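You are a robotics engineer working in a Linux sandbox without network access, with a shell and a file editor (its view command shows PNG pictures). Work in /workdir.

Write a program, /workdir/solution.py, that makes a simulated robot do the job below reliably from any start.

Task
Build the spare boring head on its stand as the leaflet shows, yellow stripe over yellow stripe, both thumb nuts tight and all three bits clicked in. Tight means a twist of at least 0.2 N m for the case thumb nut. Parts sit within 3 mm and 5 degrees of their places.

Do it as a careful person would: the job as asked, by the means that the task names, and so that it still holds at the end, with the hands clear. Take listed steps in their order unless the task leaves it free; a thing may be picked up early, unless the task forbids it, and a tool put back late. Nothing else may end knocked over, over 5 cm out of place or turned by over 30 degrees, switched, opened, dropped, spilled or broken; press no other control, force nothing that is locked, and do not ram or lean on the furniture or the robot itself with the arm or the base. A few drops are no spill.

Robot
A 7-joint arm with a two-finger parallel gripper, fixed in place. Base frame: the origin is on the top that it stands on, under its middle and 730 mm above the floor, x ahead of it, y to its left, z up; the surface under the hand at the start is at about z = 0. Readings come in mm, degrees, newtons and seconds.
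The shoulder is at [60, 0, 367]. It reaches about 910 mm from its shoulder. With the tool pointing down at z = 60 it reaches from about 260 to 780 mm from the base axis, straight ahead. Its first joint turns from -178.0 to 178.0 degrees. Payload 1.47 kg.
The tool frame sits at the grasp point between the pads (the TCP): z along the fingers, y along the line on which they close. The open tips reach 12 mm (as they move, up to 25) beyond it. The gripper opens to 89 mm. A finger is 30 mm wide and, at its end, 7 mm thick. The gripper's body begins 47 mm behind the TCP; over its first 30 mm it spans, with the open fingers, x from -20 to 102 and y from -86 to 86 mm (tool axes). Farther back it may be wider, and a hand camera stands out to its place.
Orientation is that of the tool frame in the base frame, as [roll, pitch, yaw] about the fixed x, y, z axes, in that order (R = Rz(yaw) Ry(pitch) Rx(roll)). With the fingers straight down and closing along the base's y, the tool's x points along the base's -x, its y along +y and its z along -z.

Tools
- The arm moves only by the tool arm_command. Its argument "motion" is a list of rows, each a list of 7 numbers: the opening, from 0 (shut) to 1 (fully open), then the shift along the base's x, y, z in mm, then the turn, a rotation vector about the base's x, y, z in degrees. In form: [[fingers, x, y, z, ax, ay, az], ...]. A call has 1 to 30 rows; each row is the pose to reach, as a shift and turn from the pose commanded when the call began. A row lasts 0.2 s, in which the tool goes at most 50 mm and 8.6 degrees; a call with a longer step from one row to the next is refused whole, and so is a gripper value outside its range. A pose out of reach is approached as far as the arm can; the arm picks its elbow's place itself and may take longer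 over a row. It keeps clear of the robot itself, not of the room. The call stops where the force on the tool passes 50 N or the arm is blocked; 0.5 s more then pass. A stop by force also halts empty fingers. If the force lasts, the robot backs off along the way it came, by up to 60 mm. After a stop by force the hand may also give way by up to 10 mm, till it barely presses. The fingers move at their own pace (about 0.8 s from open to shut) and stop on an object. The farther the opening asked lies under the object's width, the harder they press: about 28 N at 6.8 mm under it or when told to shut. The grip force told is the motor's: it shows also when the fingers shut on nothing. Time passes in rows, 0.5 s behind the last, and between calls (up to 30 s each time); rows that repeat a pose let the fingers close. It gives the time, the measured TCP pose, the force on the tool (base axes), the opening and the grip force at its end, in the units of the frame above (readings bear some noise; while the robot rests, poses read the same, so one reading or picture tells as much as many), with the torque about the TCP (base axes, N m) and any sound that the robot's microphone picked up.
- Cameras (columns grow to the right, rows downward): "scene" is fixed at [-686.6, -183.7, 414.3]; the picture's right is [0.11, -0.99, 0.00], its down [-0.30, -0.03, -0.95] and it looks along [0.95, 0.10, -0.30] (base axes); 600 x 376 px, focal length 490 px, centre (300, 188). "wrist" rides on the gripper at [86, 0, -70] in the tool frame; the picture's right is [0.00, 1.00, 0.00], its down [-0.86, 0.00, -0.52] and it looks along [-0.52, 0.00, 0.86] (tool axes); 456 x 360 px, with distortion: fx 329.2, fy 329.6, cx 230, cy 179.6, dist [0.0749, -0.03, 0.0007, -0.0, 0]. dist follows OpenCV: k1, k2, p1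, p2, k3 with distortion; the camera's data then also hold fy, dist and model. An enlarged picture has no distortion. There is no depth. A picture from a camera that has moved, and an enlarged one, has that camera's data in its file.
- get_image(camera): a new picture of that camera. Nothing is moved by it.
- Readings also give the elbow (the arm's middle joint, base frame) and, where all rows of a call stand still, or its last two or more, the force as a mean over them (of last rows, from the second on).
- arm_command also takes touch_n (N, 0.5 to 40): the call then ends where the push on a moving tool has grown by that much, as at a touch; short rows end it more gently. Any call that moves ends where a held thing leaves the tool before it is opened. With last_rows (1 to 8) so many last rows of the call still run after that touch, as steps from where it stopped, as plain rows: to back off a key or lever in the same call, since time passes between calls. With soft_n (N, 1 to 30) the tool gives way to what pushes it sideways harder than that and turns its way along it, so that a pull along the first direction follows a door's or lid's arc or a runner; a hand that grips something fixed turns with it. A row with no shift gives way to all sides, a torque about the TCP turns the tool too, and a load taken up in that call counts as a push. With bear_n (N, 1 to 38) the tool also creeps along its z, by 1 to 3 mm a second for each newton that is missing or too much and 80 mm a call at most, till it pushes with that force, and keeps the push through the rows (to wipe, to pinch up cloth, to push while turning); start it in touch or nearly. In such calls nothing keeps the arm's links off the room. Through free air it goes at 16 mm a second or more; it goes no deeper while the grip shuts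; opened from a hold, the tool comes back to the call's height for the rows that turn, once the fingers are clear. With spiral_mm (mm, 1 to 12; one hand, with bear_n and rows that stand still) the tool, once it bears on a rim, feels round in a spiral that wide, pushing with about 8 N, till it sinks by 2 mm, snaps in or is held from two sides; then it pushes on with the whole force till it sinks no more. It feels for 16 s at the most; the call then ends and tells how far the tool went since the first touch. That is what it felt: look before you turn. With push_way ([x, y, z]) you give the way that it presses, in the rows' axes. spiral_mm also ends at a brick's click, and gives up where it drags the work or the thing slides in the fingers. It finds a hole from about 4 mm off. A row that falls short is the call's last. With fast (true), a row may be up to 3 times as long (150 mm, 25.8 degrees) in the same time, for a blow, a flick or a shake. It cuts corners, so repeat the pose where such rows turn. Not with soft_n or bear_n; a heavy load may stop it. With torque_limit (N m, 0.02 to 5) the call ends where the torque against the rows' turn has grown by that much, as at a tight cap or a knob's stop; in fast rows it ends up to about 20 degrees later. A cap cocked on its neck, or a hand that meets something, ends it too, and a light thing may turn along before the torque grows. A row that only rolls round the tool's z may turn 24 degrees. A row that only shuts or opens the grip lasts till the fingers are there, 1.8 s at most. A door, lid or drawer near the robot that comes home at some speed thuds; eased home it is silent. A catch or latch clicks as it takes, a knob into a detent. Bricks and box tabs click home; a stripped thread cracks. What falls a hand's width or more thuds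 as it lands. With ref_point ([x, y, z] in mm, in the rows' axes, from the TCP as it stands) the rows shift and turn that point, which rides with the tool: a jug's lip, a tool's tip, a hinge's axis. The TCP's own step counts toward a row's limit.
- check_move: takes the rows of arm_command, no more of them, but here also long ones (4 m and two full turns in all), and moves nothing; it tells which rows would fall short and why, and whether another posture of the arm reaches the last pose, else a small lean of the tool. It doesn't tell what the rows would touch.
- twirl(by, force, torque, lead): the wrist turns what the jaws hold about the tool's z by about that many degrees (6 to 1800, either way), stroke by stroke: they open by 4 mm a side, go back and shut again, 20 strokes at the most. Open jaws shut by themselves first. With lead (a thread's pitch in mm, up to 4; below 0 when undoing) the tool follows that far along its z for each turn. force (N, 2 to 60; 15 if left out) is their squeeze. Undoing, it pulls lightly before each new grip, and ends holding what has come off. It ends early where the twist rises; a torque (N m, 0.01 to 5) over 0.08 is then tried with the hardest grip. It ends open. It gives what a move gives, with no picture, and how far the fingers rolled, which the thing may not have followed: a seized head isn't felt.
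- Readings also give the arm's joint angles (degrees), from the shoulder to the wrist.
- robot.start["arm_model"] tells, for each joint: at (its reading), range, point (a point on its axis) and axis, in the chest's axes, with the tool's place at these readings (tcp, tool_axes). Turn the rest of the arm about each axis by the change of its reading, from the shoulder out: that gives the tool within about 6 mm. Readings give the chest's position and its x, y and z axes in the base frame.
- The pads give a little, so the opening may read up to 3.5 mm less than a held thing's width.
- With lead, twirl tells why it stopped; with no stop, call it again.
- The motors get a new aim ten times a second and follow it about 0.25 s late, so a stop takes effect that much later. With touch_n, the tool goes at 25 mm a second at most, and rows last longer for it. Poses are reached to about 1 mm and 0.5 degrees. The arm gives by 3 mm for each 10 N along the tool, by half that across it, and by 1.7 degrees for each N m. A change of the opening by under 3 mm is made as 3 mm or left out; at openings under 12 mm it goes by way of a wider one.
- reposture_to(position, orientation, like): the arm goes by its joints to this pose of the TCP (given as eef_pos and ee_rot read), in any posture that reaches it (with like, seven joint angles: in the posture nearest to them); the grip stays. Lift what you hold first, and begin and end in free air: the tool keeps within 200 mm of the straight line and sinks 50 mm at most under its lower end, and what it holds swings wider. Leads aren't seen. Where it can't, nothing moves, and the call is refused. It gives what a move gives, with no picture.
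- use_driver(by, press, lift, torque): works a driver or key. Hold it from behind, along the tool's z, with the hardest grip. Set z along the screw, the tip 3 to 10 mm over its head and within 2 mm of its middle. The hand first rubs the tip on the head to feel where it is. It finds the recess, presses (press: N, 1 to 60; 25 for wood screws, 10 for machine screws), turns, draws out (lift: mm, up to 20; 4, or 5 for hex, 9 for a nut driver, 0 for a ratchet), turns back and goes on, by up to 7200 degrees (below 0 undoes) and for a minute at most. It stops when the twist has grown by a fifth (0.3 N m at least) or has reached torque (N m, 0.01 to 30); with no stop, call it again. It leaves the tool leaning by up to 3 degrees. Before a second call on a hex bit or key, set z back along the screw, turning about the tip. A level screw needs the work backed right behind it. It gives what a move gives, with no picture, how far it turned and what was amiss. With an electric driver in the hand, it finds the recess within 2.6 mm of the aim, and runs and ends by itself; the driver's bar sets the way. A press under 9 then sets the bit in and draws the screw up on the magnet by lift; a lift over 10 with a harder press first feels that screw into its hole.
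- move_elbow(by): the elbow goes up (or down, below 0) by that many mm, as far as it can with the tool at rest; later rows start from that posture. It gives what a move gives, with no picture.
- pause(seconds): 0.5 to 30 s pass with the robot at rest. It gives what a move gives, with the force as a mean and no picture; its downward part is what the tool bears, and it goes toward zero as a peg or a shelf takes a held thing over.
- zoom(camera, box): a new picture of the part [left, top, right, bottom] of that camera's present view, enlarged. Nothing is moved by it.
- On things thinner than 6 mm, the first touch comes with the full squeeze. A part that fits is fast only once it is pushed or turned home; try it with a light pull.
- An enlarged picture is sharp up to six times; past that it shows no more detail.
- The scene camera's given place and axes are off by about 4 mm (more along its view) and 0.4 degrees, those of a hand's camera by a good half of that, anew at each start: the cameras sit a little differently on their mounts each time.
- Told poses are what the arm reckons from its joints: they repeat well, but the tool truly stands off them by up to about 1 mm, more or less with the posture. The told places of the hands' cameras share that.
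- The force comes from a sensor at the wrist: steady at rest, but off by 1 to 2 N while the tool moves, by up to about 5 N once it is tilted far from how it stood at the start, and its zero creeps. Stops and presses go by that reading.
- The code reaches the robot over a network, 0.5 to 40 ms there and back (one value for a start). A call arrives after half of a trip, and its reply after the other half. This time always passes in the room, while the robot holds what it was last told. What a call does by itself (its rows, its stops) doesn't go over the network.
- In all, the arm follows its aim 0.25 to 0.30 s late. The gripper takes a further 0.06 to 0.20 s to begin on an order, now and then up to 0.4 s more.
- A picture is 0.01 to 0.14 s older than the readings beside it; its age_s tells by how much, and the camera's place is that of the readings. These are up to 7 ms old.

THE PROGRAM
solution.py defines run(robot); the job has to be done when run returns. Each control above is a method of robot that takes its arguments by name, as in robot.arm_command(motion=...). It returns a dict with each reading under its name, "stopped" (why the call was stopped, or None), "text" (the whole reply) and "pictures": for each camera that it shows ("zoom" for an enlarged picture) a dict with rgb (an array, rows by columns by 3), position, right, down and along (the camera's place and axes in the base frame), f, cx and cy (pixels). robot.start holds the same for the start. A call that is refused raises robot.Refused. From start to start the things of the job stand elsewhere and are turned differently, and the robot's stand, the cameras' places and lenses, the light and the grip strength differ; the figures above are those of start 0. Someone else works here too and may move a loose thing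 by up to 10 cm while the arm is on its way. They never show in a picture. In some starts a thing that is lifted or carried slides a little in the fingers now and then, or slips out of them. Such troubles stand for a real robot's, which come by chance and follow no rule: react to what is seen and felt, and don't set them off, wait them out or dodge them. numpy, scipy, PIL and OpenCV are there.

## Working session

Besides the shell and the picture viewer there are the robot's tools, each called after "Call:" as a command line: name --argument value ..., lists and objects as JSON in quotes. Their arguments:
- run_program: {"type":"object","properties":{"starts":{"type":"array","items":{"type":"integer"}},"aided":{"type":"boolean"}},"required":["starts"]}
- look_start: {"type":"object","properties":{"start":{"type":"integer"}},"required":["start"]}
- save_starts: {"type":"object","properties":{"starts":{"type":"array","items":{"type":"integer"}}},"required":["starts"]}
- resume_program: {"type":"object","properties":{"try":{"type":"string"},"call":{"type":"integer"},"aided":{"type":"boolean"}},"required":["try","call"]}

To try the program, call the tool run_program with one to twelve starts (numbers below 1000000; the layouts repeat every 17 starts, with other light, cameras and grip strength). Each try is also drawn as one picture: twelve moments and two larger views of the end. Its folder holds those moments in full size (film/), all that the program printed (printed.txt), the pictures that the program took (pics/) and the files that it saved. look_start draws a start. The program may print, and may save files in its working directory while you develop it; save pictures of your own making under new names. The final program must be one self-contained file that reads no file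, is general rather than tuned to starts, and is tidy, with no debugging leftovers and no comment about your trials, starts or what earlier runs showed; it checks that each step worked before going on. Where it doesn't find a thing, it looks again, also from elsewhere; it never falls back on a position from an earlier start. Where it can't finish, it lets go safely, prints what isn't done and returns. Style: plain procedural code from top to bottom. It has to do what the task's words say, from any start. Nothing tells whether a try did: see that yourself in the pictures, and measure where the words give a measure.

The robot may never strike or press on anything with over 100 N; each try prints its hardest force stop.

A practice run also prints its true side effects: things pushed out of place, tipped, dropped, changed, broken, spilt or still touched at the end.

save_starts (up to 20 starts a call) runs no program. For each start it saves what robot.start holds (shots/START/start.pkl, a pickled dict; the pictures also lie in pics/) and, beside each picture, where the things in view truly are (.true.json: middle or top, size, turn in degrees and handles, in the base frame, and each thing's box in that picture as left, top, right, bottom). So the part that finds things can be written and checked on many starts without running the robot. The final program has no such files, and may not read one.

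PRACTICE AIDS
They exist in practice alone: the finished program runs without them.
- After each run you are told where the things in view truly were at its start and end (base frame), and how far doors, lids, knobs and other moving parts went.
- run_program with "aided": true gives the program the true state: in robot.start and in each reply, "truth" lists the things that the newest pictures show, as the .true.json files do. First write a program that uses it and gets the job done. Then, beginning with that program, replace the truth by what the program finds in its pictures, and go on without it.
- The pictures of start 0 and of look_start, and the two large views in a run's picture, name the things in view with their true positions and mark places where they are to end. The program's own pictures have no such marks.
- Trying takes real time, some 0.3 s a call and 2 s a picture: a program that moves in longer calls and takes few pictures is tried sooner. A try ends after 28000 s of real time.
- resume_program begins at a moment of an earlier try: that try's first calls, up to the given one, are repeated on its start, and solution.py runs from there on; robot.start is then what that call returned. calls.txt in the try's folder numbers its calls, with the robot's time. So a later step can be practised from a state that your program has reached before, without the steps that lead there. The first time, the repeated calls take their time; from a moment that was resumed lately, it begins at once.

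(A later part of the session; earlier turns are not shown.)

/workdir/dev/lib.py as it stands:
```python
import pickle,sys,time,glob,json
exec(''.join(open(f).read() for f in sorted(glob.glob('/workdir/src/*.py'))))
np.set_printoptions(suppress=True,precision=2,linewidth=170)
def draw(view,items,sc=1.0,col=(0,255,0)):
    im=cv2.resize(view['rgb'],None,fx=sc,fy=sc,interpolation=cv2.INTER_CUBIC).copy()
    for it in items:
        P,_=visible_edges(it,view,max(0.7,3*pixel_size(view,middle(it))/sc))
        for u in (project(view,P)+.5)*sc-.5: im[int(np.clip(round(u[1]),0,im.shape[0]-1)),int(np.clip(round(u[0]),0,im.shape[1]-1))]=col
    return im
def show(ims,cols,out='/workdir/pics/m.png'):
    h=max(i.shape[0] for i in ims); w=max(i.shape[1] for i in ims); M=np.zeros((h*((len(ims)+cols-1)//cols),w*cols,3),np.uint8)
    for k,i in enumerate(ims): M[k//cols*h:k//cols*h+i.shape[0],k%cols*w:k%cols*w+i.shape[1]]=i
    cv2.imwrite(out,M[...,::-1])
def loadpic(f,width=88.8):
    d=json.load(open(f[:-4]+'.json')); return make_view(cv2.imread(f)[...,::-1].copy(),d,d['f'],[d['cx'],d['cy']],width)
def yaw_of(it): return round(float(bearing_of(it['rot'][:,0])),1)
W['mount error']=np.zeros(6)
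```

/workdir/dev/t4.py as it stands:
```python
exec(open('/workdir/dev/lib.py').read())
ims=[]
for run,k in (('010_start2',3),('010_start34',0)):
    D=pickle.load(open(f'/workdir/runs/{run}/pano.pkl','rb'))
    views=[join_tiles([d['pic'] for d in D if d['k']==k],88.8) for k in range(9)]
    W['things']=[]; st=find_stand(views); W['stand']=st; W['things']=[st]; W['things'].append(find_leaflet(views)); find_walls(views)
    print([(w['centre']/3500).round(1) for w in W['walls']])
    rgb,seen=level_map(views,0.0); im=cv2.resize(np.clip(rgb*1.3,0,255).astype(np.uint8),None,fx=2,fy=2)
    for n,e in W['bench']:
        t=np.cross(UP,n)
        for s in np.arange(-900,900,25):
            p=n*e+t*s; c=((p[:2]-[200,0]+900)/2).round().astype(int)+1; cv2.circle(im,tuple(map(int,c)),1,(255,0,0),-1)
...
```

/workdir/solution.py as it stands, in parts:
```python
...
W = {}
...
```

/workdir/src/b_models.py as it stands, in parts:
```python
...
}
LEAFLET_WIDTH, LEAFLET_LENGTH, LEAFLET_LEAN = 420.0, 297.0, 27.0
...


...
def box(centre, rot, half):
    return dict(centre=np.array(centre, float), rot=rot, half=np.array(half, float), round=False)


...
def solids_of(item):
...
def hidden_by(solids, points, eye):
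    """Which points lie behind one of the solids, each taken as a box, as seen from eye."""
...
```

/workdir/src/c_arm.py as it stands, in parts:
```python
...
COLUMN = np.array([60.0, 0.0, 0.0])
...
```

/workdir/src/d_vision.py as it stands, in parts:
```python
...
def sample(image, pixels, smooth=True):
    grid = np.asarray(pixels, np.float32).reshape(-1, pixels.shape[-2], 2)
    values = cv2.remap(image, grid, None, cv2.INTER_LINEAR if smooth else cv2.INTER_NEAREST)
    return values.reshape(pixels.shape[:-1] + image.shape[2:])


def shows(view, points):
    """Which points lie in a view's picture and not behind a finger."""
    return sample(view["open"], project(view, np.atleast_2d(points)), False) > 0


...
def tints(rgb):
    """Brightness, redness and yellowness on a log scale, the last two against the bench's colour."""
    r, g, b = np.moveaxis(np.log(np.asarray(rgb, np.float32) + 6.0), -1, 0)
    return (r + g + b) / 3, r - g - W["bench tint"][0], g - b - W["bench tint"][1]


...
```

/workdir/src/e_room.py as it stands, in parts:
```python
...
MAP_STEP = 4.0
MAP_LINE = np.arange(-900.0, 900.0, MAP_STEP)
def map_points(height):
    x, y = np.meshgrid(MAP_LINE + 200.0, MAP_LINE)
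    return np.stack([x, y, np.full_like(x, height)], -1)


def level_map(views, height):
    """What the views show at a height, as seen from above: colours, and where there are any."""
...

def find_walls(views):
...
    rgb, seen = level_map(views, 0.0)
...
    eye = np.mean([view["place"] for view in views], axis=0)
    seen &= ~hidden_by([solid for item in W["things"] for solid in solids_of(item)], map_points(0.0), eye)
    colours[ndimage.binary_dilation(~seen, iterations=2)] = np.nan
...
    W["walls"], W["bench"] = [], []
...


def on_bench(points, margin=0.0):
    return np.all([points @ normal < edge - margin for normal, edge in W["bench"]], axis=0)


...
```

View /workdir/pics/m.png

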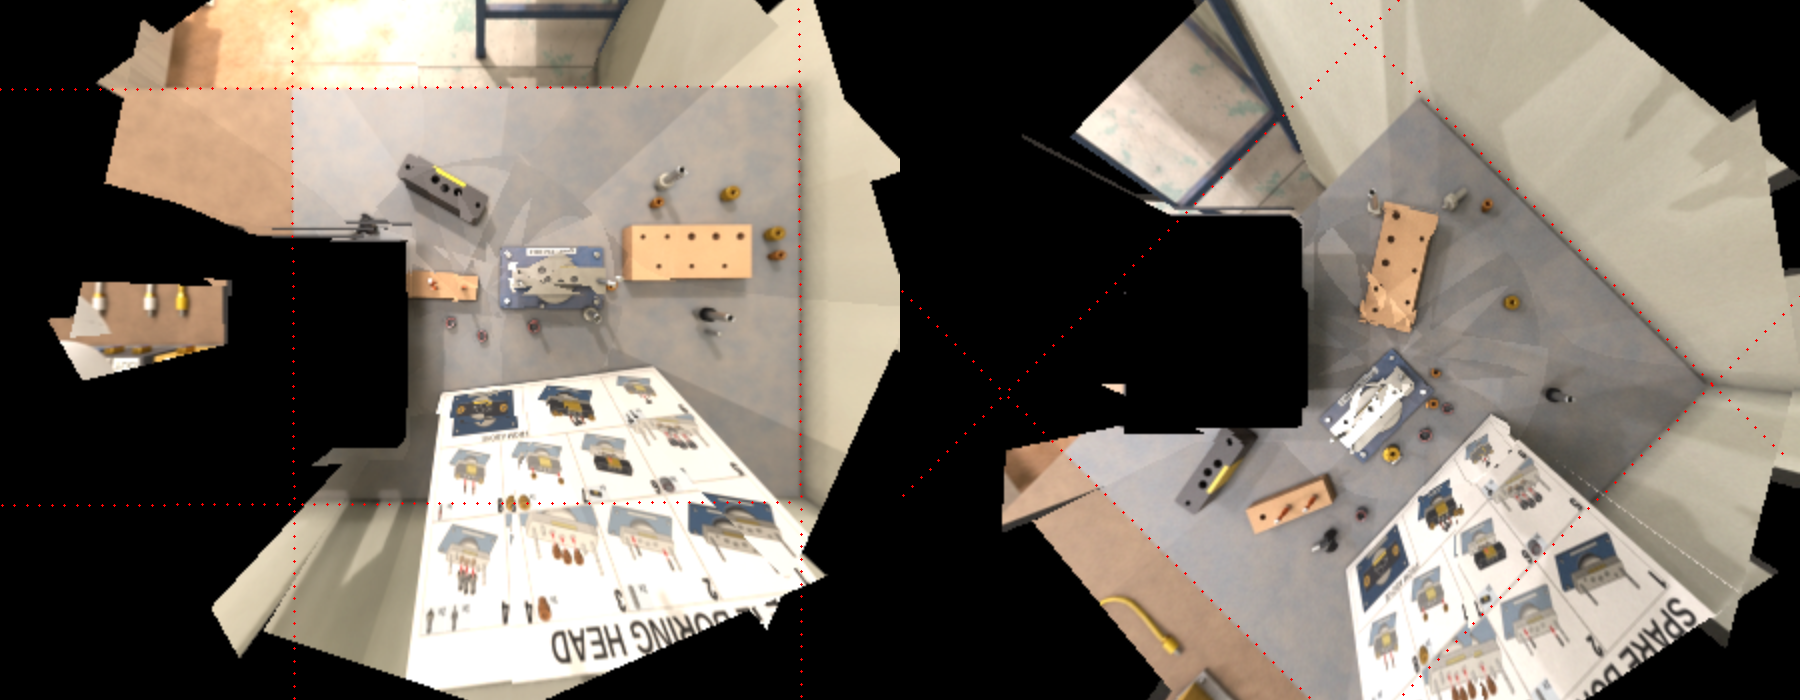

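```bash
cd /workdir; python3 - <<'E'
p='/workdir/src/e_room.py'; s=open(p).read()
a=s.index("def find_walls"); b=s.index("def on_bench")
s=s[:a]+'''def find_walls(views):
    """Finds the bench's edges, square to the stand, and takes a wall to stand at each unless floor or table shows."""
    rgb, seen = level_map(views, 0.0)
    colours = np.stack(tints(rgb), -1) * [0.15, 1.0, 1.0]
    eye = np.mean([view["place"] for view in views], axis=0)
    seen &= ~hidden_by([solid for item in W["things"] for solid in solids_of(item)], map_points(0.0), eye)
    colours[ndimage.binary_dilation(~seen, iterations=2)] = np.nan
    origin, out = W["stand"]["pos"], np.arange(-900.0, 900.0, 2.0)
    W["walls"], W["bench"] = [], []
    for axis in (0, 1):
        normal, lengthwise = W["stand"]["rot"][:, axis], W["stand"]["rot"][:, 1 - axis]
        grid = origin + out[:, None, None] * normal + np.linspace(-0.45, 0.45, 90)[:, None] * BENCH[1 - axis] * lengthwise
        cells = (grid[..., :2] - [200.0, 0.0] - MAP_LINE[0]) / MAP_STEP
        strips = np.ma.masked_invalid(sample(colours, cells, False))
        strips[np.any((cells < 0) | (cells > len(MAP_LINE) - 1), axis=-1)] = np.ma.masked
        changes = np.roll(strips, -4, axis=0) - np.roll(strips, 4, axis=0)
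        sizes = np.linalg.norm(np.ma.median(changes, axis=1).filled(0.0), axis=1)
        sizes = ndimage.uniform_filter1d(np.tanh(sizes / 0.08) * np.clip(changes[..., 0].count(axis=1) / 20, 0, 1), 7)
        span = int(BENCH[axis] / 2)
        low = np.argmax((sizes + np.roll(sizes, -span)) * (out < -200) * (out + BENCH[axis] > 200))
        for side, row in ((-1, low), (1, low + span)):
            edge = side * (out[row] + normal @ origin)
            W["bench"].append((side * normal, edge))
            beyond = strips[np.clip(row + side * np.arange(8, 70), 0, len(out) - 1)]
            no_wall = np.ma.mean((beyond[..., 1] > 0.025) | (beyond[..., 2] < 0.0)) if beyond.count() > 600 else 0.0
            if no_wall < 0.3 and edge - side * normal @ COLUMN > 200:
                W["walls"].append(box(side * normal * (edge + 2996.0), W["stand"]["rot"], [3000.0] * 3))


'''+s[b:]
open(p,'w').write(s)
p='/workdir/src/b_models.py'; s=open(p).read()
s=s.replace("LEAFLET_WIDTH, LEAFLET_LENGTH, LEAFLET_LEAN = 420.0, 297.0, 27.0\n","LEAFLET_WIDTH, LEAFLET_LENGTH, LEAFLET_LEAN = 420.0, 297.0, 27.0\nBENCH = (1012.0, 820.0)\n")
open(p,'w').write(s)
E
sed -i 's/^    ims.append(im.*$/    print([(n[:2],round(e)) for n,e in W["bench"]])/; s/^show(ims,2)//' dev/t4.py; python3 dev/t4.py
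```

```text
[array([1.1, 0. , 0. ]), array([ 0. , -0.9, -0. ])]
[(array([-1., -0.]), 116), (array([1., 0.]), 896), (array([ 0., -1.]), 301), (array([-0.,  1.]), 519)]
[array([0.7, 0.7, 0. ]), array([ 0.7, -0.7, -0. ])]
[(array([-0.71, -0.71]), 413), (array([0.71, 0.71]), 599), (array([ 0.71, -0.71]), 702), (array([-0.71,  0.71]), 118)]
```

```bash
cd /workdir && ls -la . src dev && wc -l src/*.py
```

```text
.:
total 76
drwxr-xr-x  8 agent agent  4096 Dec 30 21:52 .
drwxr-xr-x 22 root  root   4096 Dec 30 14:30 ..
drwxr-xr-x  2 agent agent  4096 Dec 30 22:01 dev
-rw-r--r--  1 agent agent   687 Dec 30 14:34 mont.py
drwxr-xr-x  2 agent agent  4096 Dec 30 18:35 pics
drwxr-xr-x 25 agent agent  4096 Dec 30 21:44 runs
drwxr-xr-x 24 agent agent  4096 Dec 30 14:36 shots
-rw-r--r--  1 agent agent 33528 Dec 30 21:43 solution.py
drwxr-xr-x  2 agent agent  4096 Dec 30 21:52 src
drwxr-xr-x  3 agent agent  4096 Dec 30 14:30 start0

dev:
total 64
drwxr-xr-x 2 agent agent 4096 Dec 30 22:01 .
drwxr-xr-x 8 agent agent 4096 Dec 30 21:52 ..
-rw-r--r-- 1 agent agent 1912 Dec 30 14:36 base0.py
-rw-r--r-- 1 agent agent  192 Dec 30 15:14 build.py
-rw-r--r-- 1 agent agent  176 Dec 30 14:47 cal11.npy
-rw-r--r-- 1 agent agent 1095 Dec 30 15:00 lib.py
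-rw-r--r-- 1 agent agent 1927 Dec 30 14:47 m1.py
-rw-r--r-- 1 agent agent 1280 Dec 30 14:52 m2.py
-rw-r--r-- 1 agent agent 1066 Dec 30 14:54 m3.py
-rw-r--r-- 1 agent agent 1479 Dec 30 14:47 meas.py
-rw-r--r-- 1 agent agent  896 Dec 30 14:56 t1.py
-rw-r--r-- 1 agent agent  989 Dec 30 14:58 t2.py
-rw-r--r-- 1 agent agent  827 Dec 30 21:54 t3.py
-rw-r--r-- 1 agent agent  809 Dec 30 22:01 t4.py
-rw-r--r-- 1 agent agent 2313 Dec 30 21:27 x0.py
-rw-r--r-- 1 agent agent  930 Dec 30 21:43 x1.py

src:
total 68
drwxr-xr-x 2 agent agent  4096 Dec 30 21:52 .
drwxr-xr-x 8 agent agent  4096 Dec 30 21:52 ..
-rw-r--r-- 1 agent agent  1658 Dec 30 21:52 a_head.py
-rw-r--r-- 1 agent agent 10340 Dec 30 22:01 b_models.py
-rw-r--r-- 1 agent agent  2574 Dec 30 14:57 c_arm.py
-rw-r--r-- 1 agent agent  9246 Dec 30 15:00 d_vision.py
-rw-r--r-- 1 agent agent  8094 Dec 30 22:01 e_room.py
-rw-r--r-- 1 agent agent  8839 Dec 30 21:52 f_motion.py
-rw-r--r-- 1 agent agent  7550 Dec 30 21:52 g_grasp.py
   63 src/a_head.py
  202 src/b_models.py
   60 src/c_arm.py
  186 src/d_vision.py
  148 src/e_room.py
  214 src/f_motion.py
  152 src/g_grasp.py
 1025 total
```

```bash
cd /workdir && cat src/a_head.py src/b_models.py src/c_arm.py
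```

```text
"""Builds the spare boring head on its stand, step by step as the leaflet shows.

Lengths are in mm, angles in degrees, forces in newtons, all in the base frame.
"""
import re

import cv2
import numpy as np
from scipy import ndimage
from scipy.spatial.transform import Rotation

UP = np.array([0.0, 0.0, 1.0])

# What is known about the robot and the room during one run.
W = {}


# ---------------------------------------------------------------- small geometry

def unit(v):
    v = np.asarray(v, float)
    return v / np.maximum(np.linalg.norm(v, axis=-1, keepdims=True), 1e-9)


def turn(vector):
    """Rotation matrix of a rotation vector in degrees."""
    return Rotation.from_rotvec(vector, degrees=True).as_matrix()


def turn_of(matrix):
    return Rotation.from_matrix(matrix).as_rotvec(degrees=True)


def about_z(angle):
    return turn([0.0, 0.0, angle])


def heading(angle):
    return np.array([np.cos(np.radians(angle)), np.sin(np.radians(angle)), 0.0])


def bearing_of(v):
    return np.degrees(np.arctan2(v[..., 1], v[..., 0]))


def wrap(angle):
    return (angle + 180.0) % 360.0 - 180.0


def angle_between(a, b):
    return np.degrees(np.arccos(np.clip(np.sum(unit(a) * unit(b), axis=-1), -1.0, 1.0)))


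def frame_along(axis):
    """A rotation whose z is the given axis."""
    z = unit(axis)
    y = unit(np.cross(z, [1.0, 0.0, 0.0] if abs(z[2]) > 0.9 else -UP))
    return np.column_stack([np.cross(y, z), y, z])


def pointing_down(yaw, tilt=0.0):
    """Tool axes with the fingers down and the camera towards yaw; tilt leans the fingers towards it."""
    return about_z(yaw) @ turn([180.0, 0.0, 0.0]) @ turn([0.0, tilt, 0.0])


# ---------------------------------------------------------------- the things of the job
# A turned part is given from its lower end up: "outside" and "bore" are (height, radius) outlines,
# "rims" the circles that show in a picture, "paint" its coloured stretch (colour, from, to, radius),
# "rests" the tilts at which it lies on a top.

def spindle_shape(journal, colour):
    gear, top = journal + 11.0, journal + 45.0
    return dict(outside=[(0, 2.6), (1.4, 4), (journal, 4), (journal, 12.6), (gear, 12.6), (gear, 7.5), (top - 1, 7.5),
                         (top, 6.5)],
                bore=[(0, 0), (top - 18, 0), (top - 18, 5.1), (top, 5.1)],
                rims=[(1.4, 4), (gear, 7.5), (top - 1, 7.5), (top - 0.4, 5.1)], teeth=[(journal, 12.2), (gear, 12.2)],
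                paint=(colour, journal, gear, 11.5), rests=[0.0, 97.5, 90.0 - np.degrees(np.arctan(8 / journal))],
                count=1 if colour == "black" else 2)


SHAPES = {
    "pin": dict(outside=[(0, 2.5), (1.5, 4), (26.5, 4), (28, 2.5)], bore=[(0, 0), (28, 0)],
                rims=[(0, 2.5), (1.5, 4), (26.5, 4), (28, 2.5)], paint=None, rests=[0.0, 90.0],
                count=2),
    "bush": dict(outside=[(0, 5.6), (0.8, 6.4), (9, 6.4), (9, 9.5), (17.6, 9.5), (18, 9.1)],
                 bore=[(0, 4.2), (18, 4.2)],
                 rims=[(0.8, 6.4), (0.6, 4.2), (9, 9.5), (17.7, 9.5), (17.3, 4.2)], paint=("bronze", 9, 18, 9.0),
                 rests=[0.0, 180.0, 90.0, 71.0], count=3),
    "drive spindle": spindle_shape(23.0, "black"),
    "side spindle": spindle_shape(14.0, "cream"),
    "bearing": dict(outside=[(0, 10), (0.5, 10.5), (11.5, 10.5), (12, 10)], bore=[(0, 7.7), (12, 7.7)],
                    rims=[(0.5, 10.5), (0.8, 7.7), (12, 10), (12, 8.65)], paint=("red", 12, 12, 9.3),
                    rests=[0.0, 180.0, 90.0], count=3),
    "nut": dict(outside=[(0, 8), (5, 8), (5, 12.9), (18, 12.9)], bore=[(0, 4.2), (18, 4.2)],
                rims=[(0.3, 8), (0.6, 4.2), (5, 12.8), (17.8, 12.8), (17.3, 4.2)], paint=("brass", 5, 18, 12.4),
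                rests=[0.0, 180.0, 90.0], count=2),
    "drill": dict(outside=[(0, 4), (1, 5), (32, 5), (32, 3.5), (53, 3.5), (53, 4), (55, 4), (55, 1), (58, 0.1)],
                  bore=[(0, 0), (58, 0)], rims=[(1, 5), (20, 5), (32, 5), (53, 4), (55, 4)],
                  paint=("orange", 21, 50, 3.5), rests=[0.0, 90.0], count=2),
    "cup bit": dict(outside=[(0, 4), (1, 5), (45, 5), (45, 17.5), (54, 17.5), (54, 2), (58, 0.1)],
                    bore=[(0, 0), (58, 0)], rims=[(1, 5), (22, 5)], paint=("black", 24, 43, 4.5),
                    rests=[74.5, 0.0, 165.0], count=1),
}
for shape in SHAPES.values():
    shape["outside"], shape["bore"] = np.array(shape["outside"], float), np.array(shape["bore"], float)
    shape["length"] = shape["outside"][-1, 0]
    shape["lies"] = min(shape["rests"], key=lambda tilt: abs(tilt - 92))

# The stand's frame: origin on the bench under its middle, x along its block, y towards the yellow stripe.
BLOCK_TOP, CASE_TOP, STUD_TOP = 56.0, 96.0, 111.0
BORES = [(0.0, -3.0), (24.0, 3.0), (-24.0, 3.0)]
DOWELS = [(50.0, -12.0), (-50.0, 12.0)]
STUDS = [(68.0, 0.0), (-68.0, 0.0)]

# Flat-topped things: length, width, height of the top, and holes in it (x, y, radius).
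SLABS = {
    "stand": (160.0, 48.0, BLOCK_TOP, [(x, y, 6.55) for x, y in BORES] + [(x, y, 4.1) for x, y in DOWELS]),
    "case": (160.0, 48.0, 40.0, [(x, y, 8.0) for x, y in BORES] + [(x, y, 4.5) for x, y in STUDS]),
    "spindle holder": (225.0, 100.0, 28.0, []),
    "bit holder": (160.0, 50.0, 22.0, []),
}
LEAFLET_WIDTH, LEAFLET_LENGTH, LEAFLET_LEAN = 420.0, 297.0, 27.0
BENCH = (1012.0, 820.0)


def thing(kind, pos, rot):
    return dict(kind=kind, pos=np.array(pos, float), rot=np.array(rot, float))


def along(part, height):
    return part["pos"] + height * part["rot"][:, 2]


def middle(item):
    if item["kind"] in SHAPES:
        return along(item, SHAPES[item["kind"]]["length"] / 2)
    return along(item, SLABS[item["kind"]][2] if item["kind"] in SLABS else 0.0)


def at(item, x, y, z):
    return item["pos"] + item["rot"] @ np.array([x, y, z], float)


def ring(radius, height, count, x=0.0, y=0.0):
    """Points and tangents of a level circle."""
    a = np.linspace(0, 2 * np.pi, count, endpoint=False)
    c, s = np.cos(a), np.sin(a)
    return np.c_[x + radius * c, y + radius * s, np.full(count, height)], np.c_[-s, c, 0 * a]


def stretch(a, b, count):
    """Points and tangents of a straight edge."""
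    a, b = np.array(a, float), np.array(b, float)
    return a + (np.arange(count)[:, None] + 0.5) / count * (b - a), np.tile(unit(b - a), (count, 1))


def flanks(radius, low, high, eye, spacing, x=0.0, y=0.0):
    """The two outlines of an upright cylinder as seen from eye."""
    away = np.hypot(eye[0] - x, eye[1] - y)
    if away <= radius:
        return []
    count = max(2, int((high - low) / spacing))
    sides = np.arctan2(eye[1] - y, eye[0] - x) + np.array([1, -1]) * np.arccos(radius / away)
    feet = np.c_[x + radius * np.cos(sides), y + radius * np.sin(sides)]
    return [stretch([*foot, low], [*foot, high], count) for foot in feet]


def unhidden(shape, points, eye):
    """Which points of a turned part its own body does not hide from eye."""
    depths = np.r_[np.arange(0.7, 8, 0.9), np.arange(8, 50, 2.5)]
    rays = points[:, None] + unit(eye - points)[:, None] * depths[:, None]
    h, r = rays[..., 2], np.hypot(rays[..., 0], rays[..., 1])
    inside = (h > 0.15) & (h < shape["length"] - 0.15)
    inside &= r < np.interp(h, *shape["outside"].T) - 0.25
    inside &= r > np.interp(h, *shape["bore"].T) + 0.25 * (np.interp(h, *shape["bore"].T) > 0)
    return ~inside.any(axis=1)


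def edges_of(item, eye, spacing=1.0, coarse=False):
    """Points and tangents, in the base frame, of the edges that a thing shows to a camera at eye."""
    eye = item["rot"].T @ (eye - item["pos"])
    if item["kind"] in SHAPES:
        shape = SHAPES[item["kind"]]
        rims = shape["rims"] + (shape.get("teeth", []) if coarse else [])
        lines = [ring(r, h, max(8, int(6.3 * r / spacing))) for h, r in rims]
        for (low, r), (high, r_above) in zip(shape["outside"][:-1], shape["outside"][1:]):
            if r == r_above and high - low > 3 and (r not in (3.5, 12.6, 17.5) or coarse and r == 12.6):
                lines += flanks(r, low + 0.5, high - 0.5, eye, spacing)
    elif item["kind"] in SLABS:
        length, width, top, holes = SLABS[item["kind"]]
        x, y = length / 2, width / 2
        lines = [ring(r, top, int(6.3 * r / spacing), hx, hy) for hx, hy, r in holes]
        for s in (-1, 1):
            lines += [stretch([6 - x, s * y, top], [x - 6, s * y, top], int(length / spacing / 3)),
                      stretch([s * x, 6 - y, top], [s * x, y - 6, top], int(width / spacing / 3))]
        if item["kind"] == "stand":
            for sx, sy in STUDS:
                lines += flanks(4.0, BLOCK_TOP + 2, BLOCK_TOP + 30, eye, 2 * spacing, sx, sy)
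    else:
        x, lean = LEAFLET_WIDTH / 2, np.radians(LEAFLET_LEAN)
        y, z = -LEAFLET_LENGTH * np.sin(lean), LEAFLET_LENGTH * np.cos(lean)
        lines = [stretch([-x, 0, 0], [x, 0, 0], 60)] + [stretch([s, 0, 0], [s, y / 2, z / 2], 20) for s in (-x, x)]
    points, tangents = (np.vstack(part) for part in zip(*lines))
    if item["kind"] in SHAPES:
        shown = unhidden(shape, points, eye)
        points, tangents = points[shown], tangents[shown]
    return item["pos"] + points @ item["rot"].T, tangents @ item["rot"].T


# ---------------------------------------------------------------- solids, for keeping clear of things

def box(centre, rot, half):
    return dict(centre=np.array(centre, float), rot=rot, half=np.array(half, float), round=False)


def rod(centre, rot, radius, half_length):
    return dict(centre=np.array(centre, float), rot=rot, half=np.array([radius, radius, half_length]), round=True)


def solids_of(item):
    kind, rot = item["kind"], item["rot"]
    if kind in SHAPES:
        outside = SHAPES[kind]["outside"]
        return [rod(along(item, (low + high) / 2), rot, r, (high - low) / 2 + (r < 8) * 1.2 + 0.3)
                for (low, r), (high, r_above) in zip(outside[:-1], outside[1:]) if r == r_above and high - low > 1]
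    if kind == "stand":
        solids = [box(at(item, 0, 0, 5), rot, [100, 60, 5]), rod(at(item, 0, 0, 22), rot, 43, 13),
                  box(at(item, 0, 0, 45), rot, [80, 24, 11])]
        solids += [rod(at(item, x, y, 12), rot, 7, 2.5) for x in (-87, 87) for y in (-47, 47)]
        return solids + [rod(at(item, x, y, (BLOCK_TOP + STUD_TOP) / 2), rot, 4, (STUD_TOP - BLOCK_TOP) / 2)
                         for x, y in STUDS]
    if kind in SLABS:
        length, width, top, _ = SLABS[kind]
        return [box(at(item, 0, 0, top / 2), rot, [length / 2, width / 2, top / 2])]
    board = rot @ turn([LEAFLET_LEAN, 0, 0])
    return [box(item["pos"] + board @ [0, -3, LEAFLET_LENGTH / 2], board, [LEAFLET_WIDTH / 2 + 2, 6, LEAFLET_LENGTH / 2]),
            box(at(item, 0, -135, 65), rot, [LEAFLET_WIDTH / 2, 60, 65])]


BENCH_TOP = box([0, 0, -500], np.eye(3), [3000, 3000, 500])
ROBOT_PLATE = box([5, 35, 85], np.eye(3), [136, 176, 16])
ROBOT_BODY = [ROBOT_PLATE, rod([0, 0, 35], np.eye(3), 115, 35), rod([60, 0, 265], np.eye(3), 70, 165),
              rod([-95, 165, 700], np.eye(3), 45, 600)]


def gap_to(solid, points):
    """Distance from points to a solid, below zero inside it."""
    local = (points - solid["centre"]) @ solid["rot"]
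    if solid["round"]:
        out = np.stack([np.hypot(local[..., 0], local[..., 1]), np.abs(local[..., 2])], -1) - solid["half"][1:]
    else:
        out = np.abs(local) - solid["half"]
    return np.sqrt((np.maximum(out, 0) ** 2).sum(-1)) + np.minimum(out.max(-1), 0)


def hidden_by(solids, points, eye):
    """Which points lie behind one of the solids, each taken as a box, as seen from eye."""
    hidden = np.zeros(points.shape[:-1], bool)
    for solid in solids:
        start = (eye - solid["centre"]) @ solid["rot"]
        way = (points - eye) @ solid["rot"] + 1e-9
        a, b = (-solid["half"] - start) / way, (solid["half"] - start) / way
        enter, leave = np.minimum(a, b).max(-1), np.maximum(a, b).min(-1)
        hidden |= (enter < leave) & (enter < 0.995) & (leave > 0)
    return hidden


# ---------------------------------------------------------------- the arm's model

COLUMN = np.array([60.0, 0.0, 0.0])


def learn_arm(start):
    model = start["arm_model"]
    chest = np.array(start["chest position"])
    W["zero"] = np.array(model["at"])
    W["limits"] = np.array(model["range"])
    W["axes"] = unit(model["axis"])
    W["pivots"] = np.array(model["point"]) + chest
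    W["tcp"] = np.array(model["tcp"]) + chest
    W["tool"] = Rotation.from_matrix(np.array(model["tool_axes"]).T).as_matrix()


def forward(q):
    """TCP, tool axes, joint pivots and joint axes for rows of joint angles."""
    q = np.atleast_2d(q)
    rot, shift = np.tile(np.eye(3), (len(q), 1, 1)), np.zeros((len(q), 3))
    pivots, axes = [], []
    for j in range(7):
        pivot = shift + rot @ W["pivots"][j]
        pivots.append(pivot)
        axes.append(rot @ W["axes"][j])
        rot = rot @ turn((q[:, j] - W["zero"][j])[:, None] * W["axes"][j])
        shift = pivot - rot @ W["pivots"][j]
    return shift + rot @ W["tcp"], rot @ W["tool"], np.stack(pivots, 1), np.stack(axes, 1)


def inverse(p, rot, near=None):
    """Elbow-up joint angles for rows of poses, and which of them are comfortably in reach."""
    p, rot = np.atleast_2d(p), np.reshape(rot, (-1, 3, 3))
    if near is None:
        azimuth = bearing_of(p - 247.0 * rot[:, :, 2] - COLUMN)
        q = np.tile([0.0, 10.0, 0.0, 125.0, 0.0, 45.0, 0.0], (len(p), 1))
        q[:, 0] = azimuth
        q[:, 6] = wrap(azimuth - bearing_of(np.cross(rot[:, :, 1], -UP)))
    else:
        q = np.array(np.broadcast_to(near, (len(p), 7)), float)
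    free = [0, 1, 3, 4, 5, 6]
    busy = np.arange(len(p))
    for _ in range(25):
        tcp, tool, pivots, axes = forward(q[busy])
        miss = np.hstack([(p[busy] - tcp) / 300.0, np.radians(turn_of(rot[busy] @ tool.transpose(0, 2, 1)))])
        jac = np.concatenate([np.cross(axes, tcp[:, None] - pivots) / 300.0, axes], axis=2)[:, free]
        step = np.linalg.solve(jac @ jac.transpose(0, 2, 1) + 1e-3 * np.eye(6), jac @ miss[:, :, None])[:, :, 0]
        step *= np.minimum(1.0, 0.5 / np.maximum(np.abs(step).max(axis=1, keepdims=True), 1e-9))
        q[busy[:, None], free] += np.degrees(step)
        busy = busy[np.linalg.norm(miss, axis=1) > 1e-3]
        if not len(busy):
            break
    if near is None:
        q[:, [0, 4, 6]] = wrap(q[:, [0, 4, 6]])
    good = np.all((q > W["limits"][:, 0] + 4.0) & (q < W["limits"][:, 1] - 4.0), axis=1)
    good &= (q[:, 3] > 36.0) & (np.abs(q[:, 5]) > 12.0)
    good[busy] = False
    return q, good
```

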